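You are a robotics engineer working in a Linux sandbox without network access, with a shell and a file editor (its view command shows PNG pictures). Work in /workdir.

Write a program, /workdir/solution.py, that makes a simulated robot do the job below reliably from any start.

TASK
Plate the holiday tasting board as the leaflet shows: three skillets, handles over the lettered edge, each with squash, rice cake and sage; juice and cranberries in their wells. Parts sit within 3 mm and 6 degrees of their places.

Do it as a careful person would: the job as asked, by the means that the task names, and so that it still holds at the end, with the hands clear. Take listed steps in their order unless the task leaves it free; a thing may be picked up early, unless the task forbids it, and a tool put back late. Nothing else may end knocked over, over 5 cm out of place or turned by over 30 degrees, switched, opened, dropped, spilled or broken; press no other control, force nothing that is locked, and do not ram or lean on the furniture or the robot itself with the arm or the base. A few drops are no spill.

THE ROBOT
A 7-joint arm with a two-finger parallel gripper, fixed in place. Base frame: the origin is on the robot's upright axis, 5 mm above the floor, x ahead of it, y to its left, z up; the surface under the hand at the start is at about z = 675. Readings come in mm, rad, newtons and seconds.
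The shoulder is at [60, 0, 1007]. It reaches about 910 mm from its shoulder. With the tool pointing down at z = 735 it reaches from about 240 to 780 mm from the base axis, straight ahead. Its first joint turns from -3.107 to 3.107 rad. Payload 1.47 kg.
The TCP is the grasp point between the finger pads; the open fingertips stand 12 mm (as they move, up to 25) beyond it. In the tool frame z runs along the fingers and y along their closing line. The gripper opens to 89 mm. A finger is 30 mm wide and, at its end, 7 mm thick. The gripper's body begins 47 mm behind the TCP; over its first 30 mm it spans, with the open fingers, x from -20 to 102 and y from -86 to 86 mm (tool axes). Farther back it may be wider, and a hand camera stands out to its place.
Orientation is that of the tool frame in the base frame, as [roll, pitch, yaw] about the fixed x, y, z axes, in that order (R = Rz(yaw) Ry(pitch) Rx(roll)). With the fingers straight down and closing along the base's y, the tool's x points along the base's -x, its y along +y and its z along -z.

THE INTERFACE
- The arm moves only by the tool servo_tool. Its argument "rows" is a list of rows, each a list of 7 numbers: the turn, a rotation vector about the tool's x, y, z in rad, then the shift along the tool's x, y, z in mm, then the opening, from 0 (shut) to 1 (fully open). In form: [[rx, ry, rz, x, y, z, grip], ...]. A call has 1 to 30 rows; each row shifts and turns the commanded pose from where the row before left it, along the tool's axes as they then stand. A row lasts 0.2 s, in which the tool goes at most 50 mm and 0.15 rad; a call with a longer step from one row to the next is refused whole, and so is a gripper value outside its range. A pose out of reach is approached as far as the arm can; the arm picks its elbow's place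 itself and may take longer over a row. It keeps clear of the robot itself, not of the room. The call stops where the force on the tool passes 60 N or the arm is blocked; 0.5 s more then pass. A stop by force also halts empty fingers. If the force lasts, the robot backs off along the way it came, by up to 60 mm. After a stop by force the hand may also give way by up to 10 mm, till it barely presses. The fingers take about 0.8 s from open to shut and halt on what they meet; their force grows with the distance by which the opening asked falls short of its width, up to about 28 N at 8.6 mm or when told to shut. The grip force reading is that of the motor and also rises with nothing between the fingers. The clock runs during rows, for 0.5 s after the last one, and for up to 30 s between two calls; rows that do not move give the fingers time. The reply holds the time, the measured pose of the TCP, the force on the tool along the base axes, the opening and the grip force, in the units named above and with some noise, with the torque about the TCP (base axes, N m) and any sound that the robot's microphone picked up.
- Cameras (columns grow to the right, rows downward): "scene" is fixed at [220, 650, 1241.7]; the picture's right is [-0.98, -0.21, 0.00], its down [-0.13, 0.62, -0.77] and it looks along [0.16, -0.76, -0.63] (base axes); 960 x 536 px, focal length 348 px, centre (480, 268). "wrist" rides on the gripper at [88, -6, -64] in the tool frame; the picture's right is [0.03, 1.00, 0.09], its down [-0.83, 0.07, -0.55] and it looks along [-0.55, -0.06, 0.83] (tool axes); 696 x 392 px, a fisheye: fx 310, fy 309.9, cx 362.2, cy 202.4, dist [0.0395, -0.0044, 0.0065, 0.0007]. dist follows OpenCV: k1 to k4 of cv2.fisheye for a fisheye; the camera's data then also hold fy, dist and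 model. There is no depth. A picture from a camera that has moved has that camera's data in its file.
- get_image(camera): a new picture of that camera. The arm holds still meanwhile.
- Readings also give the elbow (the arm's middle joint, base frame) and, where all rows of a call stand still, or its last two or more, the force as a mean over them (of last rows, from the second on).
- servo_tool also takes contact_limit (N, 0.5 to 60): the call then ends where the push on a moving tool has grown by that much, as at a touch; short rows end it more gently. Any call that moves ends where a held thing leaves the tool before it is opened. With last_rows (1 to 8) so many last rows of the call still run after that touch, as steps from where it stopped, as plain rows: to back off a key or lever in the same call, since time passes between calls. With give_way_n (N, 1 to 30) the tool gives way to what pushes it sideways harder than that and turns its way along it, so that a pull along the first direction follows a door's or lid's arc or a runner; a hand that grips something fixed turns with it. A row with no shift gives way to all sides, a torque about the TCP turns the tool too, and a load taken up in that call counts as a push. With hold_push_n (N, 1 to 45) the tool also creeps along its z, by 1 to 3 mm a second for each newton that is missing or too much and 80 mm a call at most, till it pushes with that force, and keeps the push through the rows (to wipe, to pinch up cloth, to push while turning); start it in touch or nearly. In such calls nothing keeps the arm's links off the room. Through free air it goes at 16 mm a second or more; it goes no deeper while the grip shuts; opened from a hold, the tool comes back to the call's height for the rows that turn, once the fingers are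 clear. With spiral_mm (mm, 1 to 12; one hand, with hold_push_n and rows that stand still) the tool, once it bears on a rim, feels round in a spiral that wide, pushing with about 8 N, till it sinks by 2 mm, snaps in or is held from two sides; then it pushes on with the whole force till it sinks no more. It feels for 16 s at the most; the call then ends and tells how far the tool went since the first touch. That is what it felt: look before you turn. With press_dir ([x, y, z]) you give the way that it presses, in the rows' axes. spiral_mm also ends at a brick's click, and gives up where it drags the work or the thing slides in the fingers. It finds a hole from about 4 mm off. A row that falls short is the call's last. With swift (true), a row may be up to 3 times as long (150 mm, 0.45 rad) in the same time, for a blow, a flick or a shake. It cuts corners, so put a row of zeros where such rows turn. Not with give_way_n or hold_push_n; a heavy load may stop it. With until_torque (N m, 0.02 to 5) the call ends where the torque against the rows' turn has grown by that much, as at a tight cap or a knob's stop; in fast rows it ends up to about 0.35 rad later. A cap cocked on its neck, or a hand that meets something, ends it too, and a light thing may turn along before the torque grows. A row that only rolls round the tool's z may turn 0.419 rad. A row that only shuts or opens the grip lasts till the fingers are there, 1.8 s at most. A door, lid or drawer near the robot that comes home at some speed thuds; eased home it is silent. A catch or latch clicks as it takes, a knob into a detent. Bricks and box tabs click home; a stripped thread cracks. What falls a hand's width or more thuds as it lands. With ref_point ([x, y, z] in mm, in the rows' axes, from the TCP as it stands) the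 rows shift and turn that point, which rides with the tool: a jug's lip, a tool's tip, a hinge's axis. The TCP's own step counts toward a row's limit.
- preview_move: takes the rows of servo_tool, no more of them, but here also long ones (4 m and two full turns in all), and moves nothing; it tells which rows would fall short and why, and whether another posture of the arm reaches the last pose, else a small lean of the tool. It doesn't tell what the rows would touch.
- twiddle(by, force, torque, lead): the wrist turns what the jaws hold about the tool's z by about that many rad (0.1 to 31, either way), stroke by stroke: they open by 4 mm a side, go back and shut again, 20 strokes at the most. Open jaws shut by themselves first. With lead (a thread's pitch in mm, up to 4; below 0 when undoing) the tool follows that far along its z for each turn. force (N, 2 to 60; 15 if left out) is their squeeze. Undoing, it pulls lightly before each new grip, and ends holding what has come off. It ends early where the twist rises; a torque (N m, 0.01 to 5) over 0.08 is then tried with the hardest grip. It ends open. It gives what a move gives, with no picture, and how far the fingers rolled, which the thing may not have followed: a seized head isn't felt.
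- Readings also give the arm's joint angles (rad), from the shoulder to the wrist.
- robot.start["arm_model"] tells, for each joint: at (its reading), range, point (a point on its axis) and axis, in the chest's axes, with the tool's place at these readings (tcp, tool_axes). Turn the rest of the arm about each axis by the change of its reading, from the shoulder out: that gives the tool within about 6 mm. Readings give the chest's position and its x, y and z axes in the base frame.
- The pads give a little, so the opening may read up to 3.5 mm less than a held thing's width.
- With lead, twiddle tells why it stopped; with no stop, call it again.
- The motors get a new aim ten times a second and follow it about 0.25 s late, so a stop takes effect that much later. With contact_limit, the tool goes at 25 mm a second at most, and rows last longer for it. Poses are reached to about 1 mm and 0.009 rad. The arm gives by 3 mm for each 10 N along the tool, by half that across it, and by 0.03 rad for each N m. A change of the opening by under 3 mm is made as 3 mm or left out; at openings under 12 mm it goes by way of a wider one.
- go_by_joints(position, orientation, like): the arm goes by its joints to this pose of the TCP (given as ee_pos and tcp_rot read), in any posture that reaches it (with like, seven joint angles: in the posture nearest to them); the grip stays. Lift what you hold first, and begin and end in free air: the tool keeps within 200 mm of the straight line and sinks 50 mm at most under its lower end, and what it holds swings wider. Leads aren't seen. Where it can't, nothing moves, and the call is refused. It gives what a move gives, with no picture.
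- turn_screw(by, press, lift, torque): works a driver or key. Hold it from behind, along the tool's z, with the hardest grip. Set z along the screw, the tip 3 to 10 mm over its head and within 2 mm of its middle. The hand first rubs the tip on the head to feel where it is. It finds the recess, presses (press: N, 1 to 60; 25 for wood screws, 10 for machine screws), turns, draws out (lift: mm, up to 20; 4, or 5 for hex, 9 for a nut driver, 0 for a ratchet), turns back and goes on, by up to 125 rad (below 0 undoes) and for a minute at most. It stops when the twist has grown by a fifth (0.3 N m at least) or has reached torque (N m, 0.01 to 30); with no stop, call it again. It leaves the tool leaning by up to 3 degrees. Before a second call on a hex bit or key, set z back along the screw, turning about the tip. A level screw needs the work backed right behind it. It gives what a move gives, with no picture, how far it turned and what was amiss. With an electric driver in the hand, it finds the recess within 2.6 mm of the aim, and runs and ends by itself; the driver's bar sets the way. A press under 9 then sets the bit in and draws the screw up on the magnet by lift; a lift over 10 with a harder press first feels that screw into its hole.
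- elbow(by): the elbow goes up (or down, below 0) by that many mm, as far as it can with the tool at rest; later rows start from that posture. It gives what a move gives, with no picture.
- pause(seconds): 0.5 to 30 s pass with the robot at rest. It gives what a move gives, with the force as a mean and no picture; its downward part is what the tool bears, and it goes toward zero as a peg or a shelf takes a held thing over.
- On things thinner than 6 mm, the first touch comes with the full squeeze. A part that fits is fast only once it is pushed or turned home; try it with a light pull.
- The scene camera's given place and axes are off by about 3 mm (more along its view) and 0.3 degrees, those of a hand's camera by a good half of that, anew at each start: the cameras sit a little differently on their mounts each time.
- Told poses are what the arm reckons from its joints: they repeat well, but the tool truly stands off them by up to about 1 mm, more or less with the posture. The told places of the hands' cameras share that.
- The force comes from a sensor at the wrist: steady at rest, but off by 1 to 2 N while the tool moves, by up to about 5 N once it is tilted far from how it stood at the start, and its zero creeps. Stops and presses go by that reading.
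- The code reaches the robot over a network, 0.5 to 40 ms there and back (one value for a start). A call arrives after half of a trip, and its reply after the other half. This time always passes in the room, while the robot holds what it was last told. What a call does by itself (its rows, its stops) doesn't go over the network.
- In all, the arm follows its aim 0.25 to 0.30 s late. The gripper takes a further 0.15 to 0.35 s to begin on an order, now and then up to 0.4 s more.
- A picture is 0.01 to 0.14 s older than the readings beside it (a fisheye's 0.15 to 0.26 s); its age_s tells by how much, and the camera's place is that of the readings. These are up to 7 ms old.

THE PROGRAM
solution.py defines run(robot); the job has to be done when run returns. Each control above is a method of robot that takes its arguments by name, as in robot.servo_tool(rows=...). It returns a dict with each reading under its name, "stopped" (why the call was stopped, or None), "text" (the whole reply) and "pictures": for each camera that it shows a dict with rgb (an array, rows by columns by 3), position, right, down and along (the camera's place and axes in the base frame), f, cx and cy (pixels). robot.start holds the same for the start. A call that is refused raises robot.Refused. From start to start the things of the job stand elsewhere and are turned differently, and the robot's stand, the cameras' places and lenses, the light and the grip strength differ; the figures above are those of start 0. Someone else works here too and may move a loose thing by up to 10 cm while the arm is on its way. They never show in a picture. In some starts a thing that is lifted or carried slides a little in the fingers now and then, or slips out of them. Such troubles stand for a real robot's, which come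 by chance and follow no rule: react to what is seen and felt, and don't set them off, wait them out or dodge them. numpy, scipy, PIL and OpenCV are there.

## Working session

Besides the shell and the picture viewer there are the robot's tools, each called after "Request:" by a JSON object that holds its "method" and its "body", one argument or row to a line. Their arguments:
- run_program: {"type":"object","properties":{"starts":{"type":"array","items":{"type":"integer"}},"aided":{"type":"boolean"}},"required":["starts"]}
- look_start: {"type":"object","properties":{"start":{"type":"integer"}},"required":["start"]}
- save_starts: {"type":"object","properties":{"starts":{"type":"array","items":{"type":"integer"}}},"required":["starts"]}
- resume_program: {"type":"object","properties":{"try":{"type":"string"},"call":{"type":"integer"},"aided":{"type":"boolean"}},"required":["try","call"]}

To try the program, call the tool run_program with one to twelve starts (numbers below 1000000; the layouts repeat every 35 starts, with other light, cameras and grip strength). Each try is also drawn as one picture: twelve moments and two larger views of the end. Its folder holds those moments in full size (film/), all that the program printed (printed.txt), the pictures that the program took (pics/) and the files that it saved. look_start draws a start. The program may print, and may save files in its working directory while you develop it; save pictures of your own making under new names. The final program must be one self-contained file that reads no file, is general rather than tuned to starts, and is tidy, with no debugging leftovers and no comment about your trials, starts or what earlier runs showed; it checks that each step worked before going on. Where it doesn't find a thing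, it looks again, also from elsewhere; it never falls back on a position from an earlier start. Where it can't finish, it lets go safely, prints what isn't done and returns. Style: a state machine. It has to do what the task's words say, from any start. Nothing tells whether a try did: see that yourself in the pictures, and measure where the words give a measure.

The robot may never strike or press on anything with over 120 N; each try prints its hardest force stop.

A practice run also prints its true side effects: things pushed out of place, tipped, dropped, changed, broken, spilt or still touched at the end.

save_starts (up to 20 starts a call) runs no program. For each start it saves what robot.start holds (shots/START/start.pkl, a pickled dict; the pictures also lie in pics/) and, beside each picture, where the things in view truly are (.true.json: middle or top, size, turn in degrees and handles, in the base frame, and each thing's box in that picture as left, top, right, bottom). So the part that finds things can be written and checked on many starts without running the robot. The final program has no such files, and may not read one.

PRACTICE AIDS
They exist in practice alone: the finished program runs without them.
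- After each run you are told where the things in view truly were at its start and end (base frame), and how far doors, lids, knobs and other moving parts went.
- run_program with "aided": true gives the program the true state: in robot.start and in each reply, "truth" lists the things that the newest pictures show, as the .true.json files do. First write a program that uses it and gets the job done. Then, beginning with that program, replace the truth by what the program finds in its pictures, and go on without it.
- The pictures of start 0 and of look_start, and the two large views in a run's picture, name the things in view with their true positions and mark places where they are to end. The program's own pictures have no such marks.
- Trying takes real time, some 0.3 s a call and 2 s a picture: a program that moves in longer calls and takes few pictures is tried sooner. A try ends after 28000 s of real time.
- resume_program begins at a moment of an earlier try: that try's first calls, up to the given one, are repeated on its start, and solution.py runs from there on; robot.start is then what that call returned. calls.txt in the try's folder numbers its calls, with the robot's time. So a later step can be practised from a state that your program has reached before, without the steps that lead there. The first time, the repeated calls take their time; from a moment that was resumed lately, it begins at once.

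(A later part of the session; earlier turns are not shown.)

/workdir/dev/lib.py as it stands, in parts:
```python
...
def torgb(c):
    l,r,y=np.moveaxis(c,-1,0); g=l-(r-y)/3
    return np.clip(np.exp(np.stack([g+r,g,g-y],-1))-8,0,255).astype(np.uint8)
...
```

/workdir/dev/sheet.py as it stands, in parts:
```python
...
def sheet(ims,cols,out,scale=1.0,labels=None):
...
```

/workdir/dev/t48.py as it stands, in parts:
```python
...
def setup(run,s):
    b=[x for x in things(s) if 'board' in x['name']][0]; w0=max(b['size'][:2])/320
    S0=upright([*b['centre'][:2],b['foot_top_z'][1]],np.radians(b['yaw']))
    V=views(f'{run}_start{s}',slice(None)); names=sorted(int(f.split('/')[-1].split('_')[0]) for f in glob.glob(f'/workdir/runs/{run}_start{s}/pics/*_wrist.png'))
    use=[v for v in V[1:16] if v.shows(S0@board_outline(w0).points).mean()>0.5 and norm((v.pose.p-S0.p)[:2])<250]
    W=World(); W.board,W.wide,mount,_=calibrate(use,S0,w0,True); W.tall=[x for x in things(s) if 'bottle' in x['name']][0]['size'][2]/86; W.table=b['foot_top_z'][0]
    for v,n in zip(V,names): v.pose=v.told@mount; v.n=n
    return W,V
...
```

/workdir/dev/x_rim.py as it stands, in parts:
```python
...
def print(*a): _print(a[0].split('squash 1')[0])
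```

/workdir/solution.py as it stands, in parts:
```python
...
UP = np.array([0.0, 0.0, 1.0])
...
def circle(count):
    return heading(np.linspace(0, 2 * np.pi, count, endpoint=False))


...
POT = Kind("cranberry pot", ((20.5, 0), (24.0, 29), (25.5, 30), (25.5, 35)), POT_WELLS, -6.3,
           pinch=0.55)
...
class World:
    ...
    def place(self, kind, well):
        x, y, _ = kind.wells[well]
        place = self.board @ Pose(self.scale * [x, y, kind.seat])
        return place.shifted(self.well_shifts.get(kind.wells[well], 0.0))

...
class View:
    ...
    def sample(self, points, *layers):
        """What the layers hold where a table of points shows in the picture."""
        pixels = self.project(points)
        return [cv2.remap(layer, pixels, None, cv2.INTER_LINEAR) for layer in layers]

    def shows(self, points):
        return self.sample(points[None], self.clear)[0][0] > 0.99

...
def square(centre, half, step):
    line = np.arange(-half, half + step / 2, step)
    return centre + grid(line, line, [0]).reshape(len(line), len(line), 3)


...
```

Request:
{"method": "save_starts", "body": {
  "starts": [320,321,322,323,324,325,326,327,328,329,330]
}}

```text
shots/320: start.pkl, pics/000_scene.true.json, pics/000_wrist.true.json
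shots/321: start.pkl, pics/000_scene.true.json, pics/000_wrist.true.json
shots/322: start.pkl, pics/000_scene.true.json, pics/000_wrist.true.json
shots/323: start.pkl, pics/000_scene.true.json, pics/000_wrist.true.json
shots/324: start.pkl, pics/000_scene.true.json, pics/000_wrist.true.json
shots/325: start.pkl, pics/000_scene.true.json, pics/000_wrist.true.json
shots/326: start.pkl, pics/000_scene.true.json, pics/000_wrist.true.json
shots/327: start.pkl, pics/000_scene.true.json, pics/000_wrist.true.json
shots/328: start.pkl, pics/000_scene.true.json, pics/000_wrist.true.json
shots/329: start.pkl, pics/000_scene.true.json, pics/000_wrist.true.json
shots/330: start.pkl, pics/000_scene.true.json, pics/000_wrist.true.json
```

```bash
cd /workdir/dev && python3 verify.py 067
```

```text
313 worst 1.6 mm 0.7 deg | yaw -67.31>-67.32 (-67) | skill 0.9 0.8 0.9 | juice 1.6 1.4 1.1 | squas 1.6 1.6 1.2 | rice  1.4 1.3 0.9 | sage 1.4 1.3 0.9 | pot 0.8 (0.89)
320 worst 2.4 mm 1.2 deg | yaw 83.86>83.81 (84) | skill 1.6 1.5 2.4 | juice 1.2 0.7 1.1 | squas 1.3 0.9 1.4 | rice  1.3 0.9 1.4 | sage 0.5 0.3 1.4 | pot 1.0 (0.93)
321 worst 1.1 mm 0.5 deg | yaw 33.42>33.45 (33) | skill 0.3 0.0 0.6 | juice 0.5 1.1 0.6 | squas 0.8 0.5 0.5 | rice  0.7 0.5 0.5 | sage 0.5 0.5 0.5 | pot 1.1 (0.87)
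322 worst 2.1 mm 0.7 deg | yaw -88.33>-88.28 (-88) | skill 0.8 0.7 1.0 | juice 0.7 1.2 0.7 | squas 0.8 0.7 1.0 | rice  1.0 0.7 0.1 | sage 0.2 0.7 2.1 | pot 0.8 (0.93)
323 worst 2.2 mm 0.2 deg | yaw -83.82>-83.79 (-84) | skill 1.5 1.0 0.9 | juice 0.4 0.7 0.6 | squas 2.2 0.9 1.0 | rice  0.8 0.9 1.0 | sage 0.8 1.1 1.0 | pot 1.1 (0.97)
324 worst 1.7 mm 0.6 deg | yaw -78.40>-78.41 (-78) | skill 1.0 1.3 0.8 | juice 1.2 0.5 0.7 | squas 1.7 0.7 0.7 | rice  0.5 0.8 0.7 | sage 1.2 0.8 0.7 | pot 0.5 (0.89)
325 worst 1.5 mm 0.0 deg | yaw -135.69>-136.00 (-136) | skill 1.4 0.6 1.1 | juice 1.2 1.1 0.3 | squas 0.9 0.9 0.6 | rice  1.0 0.5 0.6 | sage 1.0 1.5 0.4 | pot 0.4 (0.64)
326 worst 1.7 mm 0.8 deg | yaw -91.85>-91.81 (-92) | skill 1.3 0.8 0.8 | juice 1.2 1.5 1.4 | squas 1.7 0.8 0.3 | rice  0.7 0.8 1.1 | sage 1.7 1.2 1.6 | pot 0.9 (0.91)
327 worst 1.7 mm 1.7 deg | yaw -15.30>-15.28 (-15) | skill 0.5 0.9 0.8 | juice 0.9 0.9 0.3 | squas 1.7 0.8 1.7 | rice  0.8 0.6 0.7 | sage 1.7 0.8 0.7 | pot 0.6 (0.92)
328 worst 1.8 mm 0.7 deg | yaw -112.69>-112.69 (-113) | skill 1.8 1.4 0.9 | juice 1.6 1.5 0.5 | squas 1.4 1.2 1.1 | rice  1.1 0.2 1.1 | sage 1.1 0.2 1.0 | pot 1.9 (0.83)
329 worst 1.9 mm 0.7 deg | yaw -82.38>-82.34 (-82) | skill 0.5 0.8 0.8 | juice 1.2 0.6 1.4 | squas 1.5 1.9 0.7 | rice  1.5 0.9 0.4 | sage 1.0 0.9 0.4 | pot 0.8 (0.96)
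330 worst 1.8 mm 0.0 deg | yaw 106.92>106.05 (106) | skill 1.2 0.7 1.8 | juice 0.7 0.8 0.6 | squas 1.1 0.4 1.4 | rice  1.4 0.4 0.4 | sage 1.0 1.2 1.4 | pot 1.3 (0.93)
```

View /tmp/v.png

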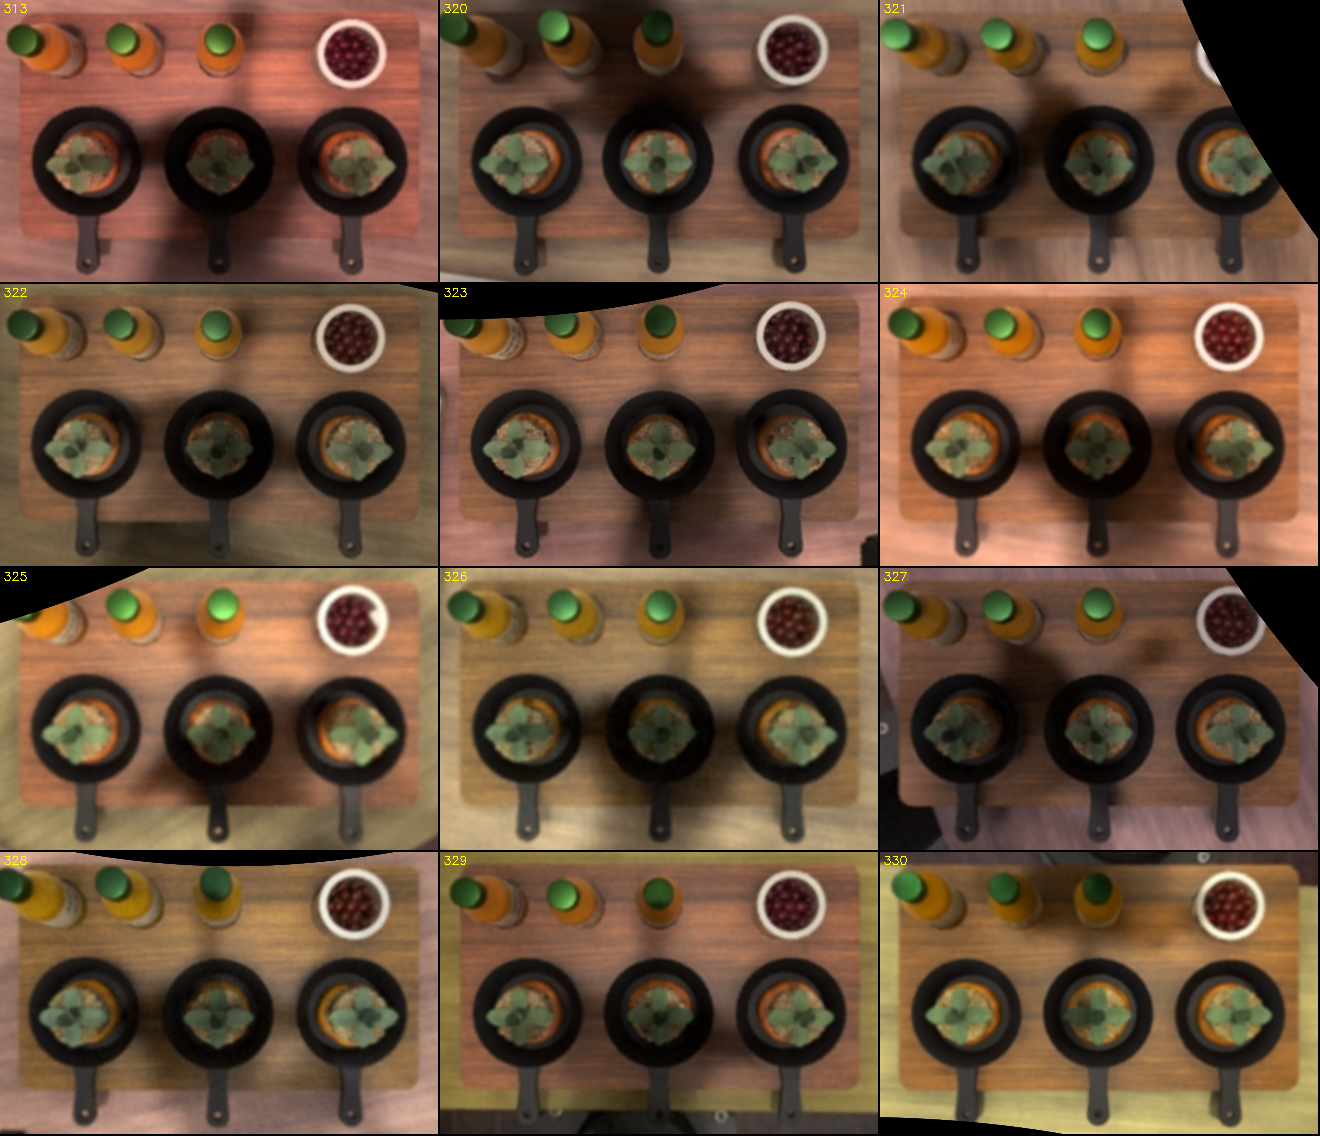

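```bash
cd /workdir; for s in 313 330; do echo == $s; sed -n 40,85p runs/067_start$s/calls.txt | cut -c1-170; done
```

```text
== 313
40 42.7 s preview_move
41 45.2 s servo_tool
42 45.2 s get_image
43 45.2 s preview_move
44 47.6 s servo_tool
45 47.6 s get_image
46 47.6 s preview_move
47 49.5 s servo_tool
48 49.6 s get_image
49 49.6 s preview_move
50 55.4 s servo_tool
51 55.4 s get_image
52 55.4 s preview_move
53 59.8 s servo_tool
54 59.8 s get_image
55 59.9 s preview_move
56 64.2 s servo_tool
57 64.2 s get_image
58 66.2 s servo_tool
59 66.3 s preview_move
60 72.8 s servo_tool
61 73.5 s servo_tool
62 78.6 s servo_tool
63 79.5 s servo_tool
64 81.9 s servo_tool
65 83.0 s servo_tool
66 83.1 s preview_move
67 87.0 s servo_tool
68 88.7 s servo_tool
69 88.8 s get_image
70 100.7 s servo_tool
71 102.7 s go_by_joints
72 103.5 s servo_tool
73 103.5 s preview_move
74 106.4 s servo_tool
75 106.4 s get_image
76 106.4 s preview_move
77 108.9 s servo_tool
78 108.9 s get_image
79 108.9 s preview_move
80 111.5 s servo_tool
81 111.5 s get_image
82 111.5 s preview_move
83 113.8 s servo_tool
84 113.9 s get_image
85 113.9 s preview_move
== 330
40 43.6 s preview_move
41 46.2 s servo_tool
42 46.2 s get_image
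43 46.2 s preview_move
44 48.2 s servo_tool
45 48.2 s get_image
46 48.3 s preview_move
47 52.3 s servo_tool
48 52.3 s get_image
49 52.4 s preview_move
50 56.7 s servo_tool
51 56.8 s get_image
52 56.8 s preview_move
53 61.2 s servo_tool
54 61.2 s get_image
55 63.6 s servo_tool
56 63.6 s preview_move
57 65.8 s servo_tool
58 70.6 s servo_tool
59 71.5 s servo_tool
60 73.5 s servo_tool
61 74.6 s servo_tool
62 74.7 s preview_move
63 78.9 s servo_tool
64 80.8 s servo_tool
65 80.8 s get_image
66 93.8 s servo_tool
67 95.3 s go_by_joints
68 96.0 s servo_tool
69 96.1 s preview_move
70 99.8 s servo_tool
71 99.8 s get_image
72 99.9 s preview_move
73 102.5 s servo_tool
74 102.5 s get_image
75 102.5 s preview_move
76 104.5 s servo_tool
77 104.5 s get_image
78 104.5 s preview_move
79 106.9 s servo_tool
80 106.9 s get_image
81 106.9 s preview_move
82 109.5 s servo_tool
83 109.5 s get_image
84 109.5 s preview_move
85 111.5 s servo_tool
```

```bash
cd /workdir/dev && cat > t65.py <<'E'
from t48 import *
ims=[];lab=[]
W,V=setup('067',325); g=W.place(POT,0).p+POT.height*W.tall*UP
for v in [v for v in V[-12:] if v.shows(g+30*circle(8)).all()][-6:]:
    ims.append(cv2.resize(torgb(v.sample(square(g,40,0.25),v.colour)[0]),(220,220))); lab.append(f'325 #{v.n}')
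for s,ns in ((313,(54,57,69)),(330,(51,54,65))):
    W,V=setup('067',s)
    for v in V:
        if v.n in ns:
            c,ok=v.sample(square(W.board.p,275,2.5),v.colour,v.clear); ims.append(cv2.resize(torgb(c),(220,220))); lab.append(f'{s} #{v.n}')
sheet(ims,6,'/tmp/w.png',1.0,lab); print(lab)
E
python3 t65.py; cd .. && cmp solution.py runs/067_start313/solution.py && echo same; grep -n "#" solution.py | cut -c1-150 | head -80; grep -n -i "truth\|open(\|pickle\|debug\|start [0-9]\|trial\|TODO" solution.py; sed -n 1,25p solution.py
```

```text
['325 #668', '325 #671', '325 #674', '325 #680', '325 #683', '325 #686', '330 #51']
same
18:# ---------------------------------------------------------------------------------- geometry
118:# --------------------------------------------------------------------------------------- arm
123:FARTHEST = 900.0  # nothing farther from the shoulder can be taken
277:# ------------------------------------------------------------------------------------ things
278:# Proportions for a board of 320 x 180 x 22. The real width and height factors are measured.
279:# A part's frame stands in the middle of its foot; a skillet's handle lies along -y, as does the
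280:# board's lettered edge; the sage's long leaves lie along x.
285:LEAFLET_DEPTH, LEAFLET_HEIGHT = 0.34, 0.58  # shares of its width
286:POT_WINDOW = 19.3  # radius of the clear middle of the lid
288:# half-widths at distances from the middle; the leaf's are shares of its length
293:# x, y and radius of the board's wells
303:    profile: tuple       # (radius, height) of the outline, from the foot up
304:    wells: list          # where the parts of this kind belong
305:    seat: float          # height of the foot over the board's top when it is in place
306:    period: float = 0.0  # the turn after which it looks the same again; 0 if round
307:    food: bool = False   # comes on the tray
308:    soft: bool = False   # gives in the jaws, which then feel next to nothing
309:    pinch: float = 13.0  # how far under its width the jaws are asked to close
310:    tolerance: float = 2.0  # seen farther than this from its place, it is set down anew
311:    standing: "Kind" = None  # for a thing that lies on its side: what it is once it stands
351:    well: int = None      # which of its kind's wells it has been set down at
352:    placed: bool = False  # and was seen to sit right
354:    lost: bool = False    # its pose is only where to begin looking
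355:    dangles: bool = False  # a skillet that has swung down in the fingers
356:    missed_at: Pose = None  # where it was not seen under the fingers
365:        self.table = None    # height of its top
366:        self.board = None    # pose of the middle of its top
367:        self.leaflet = None  # pose of the middle of its lower edge, x to the rear
372:        self.handles_slip = False  # a skillet has swung down when held by its handle
373:        self.well_shifts = {}  # how far each well is seen off the board's pose, from close by
374:        self.misses = [0 * UP]  # how far food is seen to lie from where the hand let go of it
375:        self.tray_spots = []   # points known to lie on the tray's floor
376:        self.table_spots = []  # and on the table's top
523:# ------------------------------------------------------------------------------------ seeing
524:# A colour is (light, red, yellow): the logs of the brightness, of red / green and of green / blue.
528:FAINT_EDGE, PLAIN_EDGE = 0.025, 0.12  # changes of colour in a mm
529:PLAIN_WOOD, PLAIN_PAPER = np.array([[4.5, 0.34, 0.33], [5.2, 0.10, 0.11]])  # without a colour cast
587:    changes: np.ndarray  # how the colour changes on the way out
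1101:# ---------------------------------------------------------------------------------- planning
1153:    tool: Pose    # the tool in the part's frame
1154:    width: float  # expected width between the pads
1155:    gap: float    # how much wider the fingers stand as they come
1157:    slack: float = 10.0  # how much wider they stand as they go
1158:    drop: float = 0.0    # how far over its seat on the board the part is let go
1159:    advance: float = 0.0  # how much deeper the fingers go once they are nearly shut
1160:    hinged: bool = False  # the part can swing down between the pads
1161:    rights: bool = False  # it serves to stand a fallen thing up
1231:        # Beside a squash, the skillet's wall leaves room for the fingertips only near the top.
1292:    pick: Pose  # of the tool
1294:    well: int   # None if the part is only set aside
1377:SIGHT_IN_TOOL = np.array([-np.sin(0.33), 0.0, np.cos(0.33)])  # passes well clear of the fingers
1397:# --------------------------------------------------------------------------------------- job
1400:FAR_STATIONS, NEAR_STATIONS = [(530, 0.75)], [(410, 0.42), (320, 0.3)]  # distance and pitch
1435:        self.mount = Pose()    # how the camera sits off its told pose
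1439:        self.part = None       # the part in work, with its well and plan
1457:    # ---- moving and looking
1543:    # ---- finding out what is where
1781:    # ---- handling a part
2033:    # ---- when a step fails, and at the end
"""Plates the holiday tasting board as its leaflet shows.

The hand's camera finds the table, the board and the parts. A state machine then takes the parts
in the leaflet's order (skillets, squash, rice cakes, sage, then pot and bottles), and for each
one looks, grips, carries, sets down and measures the result. Lengths are in mm, angles in rad.
"""
from dataclasses import dataclass, field
from enum import Enum, auto
from functools import cached_property, lru_cache, partial
from itertools import combinations_with_replacement, product

import cv2
import numpy as np
from scipy import ndimage
from scipy.optimize import least_squares
from scipy.spatial.transform import Rotation

# ---------------------------------------------------------------------------------- geometry

UP = np.array([0.0, 0.0, 1.0])
DOWNWARD = np.diag([1.0, -1.0, -1.0])
SHOULDER = np.array([60.0, 0.0, 1007.0])


def wrap(angle, period=2 * np.pi):
```

```bash
cd /workdir/dev && sed -i 's/for s,ns in .*/for s,ns in ((313,range(53,75)),(330,range(50,71))):/' t65.py && python3 t65.py
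```

```text
['325 #668', '325 #671', '325 #674', '325 #680', '325 #683', '325 #686', '313 #55', '313 #59', '313 #62', '313 #66', '330 #51', '330 #55', '330 #58', '330 #62']
```

```bash
cd /workdir/dev && ls ../runs/067_start313/pics/*wrist.png | sed 's/.*\///;s/_.*//' | sed -n 16,23p | tr '\n' ' '; echo; ls ../runs/067_start330/pics/*wrist.png | sed 's/.*\///;s/_.*//' | sed -n 16,23p | tr '\n' ' '; sed -i 's/for s,ns in .*/for s,ns in ((313,range(61,83)),(330,range(57,78))):/' t65.py && python3 t65.py
```

```text
055 059 062 066 081 089 092 095 
055 058 062 075 083 086 089 093 ['325 #668', '325 #671', '325 #674', '325 #680', '325 #683', '325 #686', '313 #62', '313 #66', '313 #81', '330 #58', '330 #62', '330 #75']
```

View /tmp/w.png

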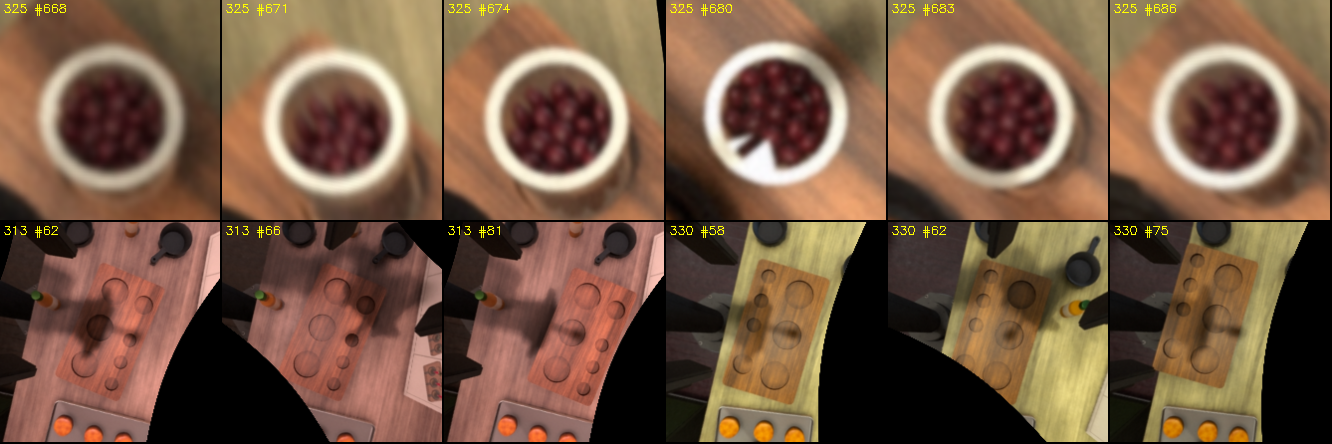

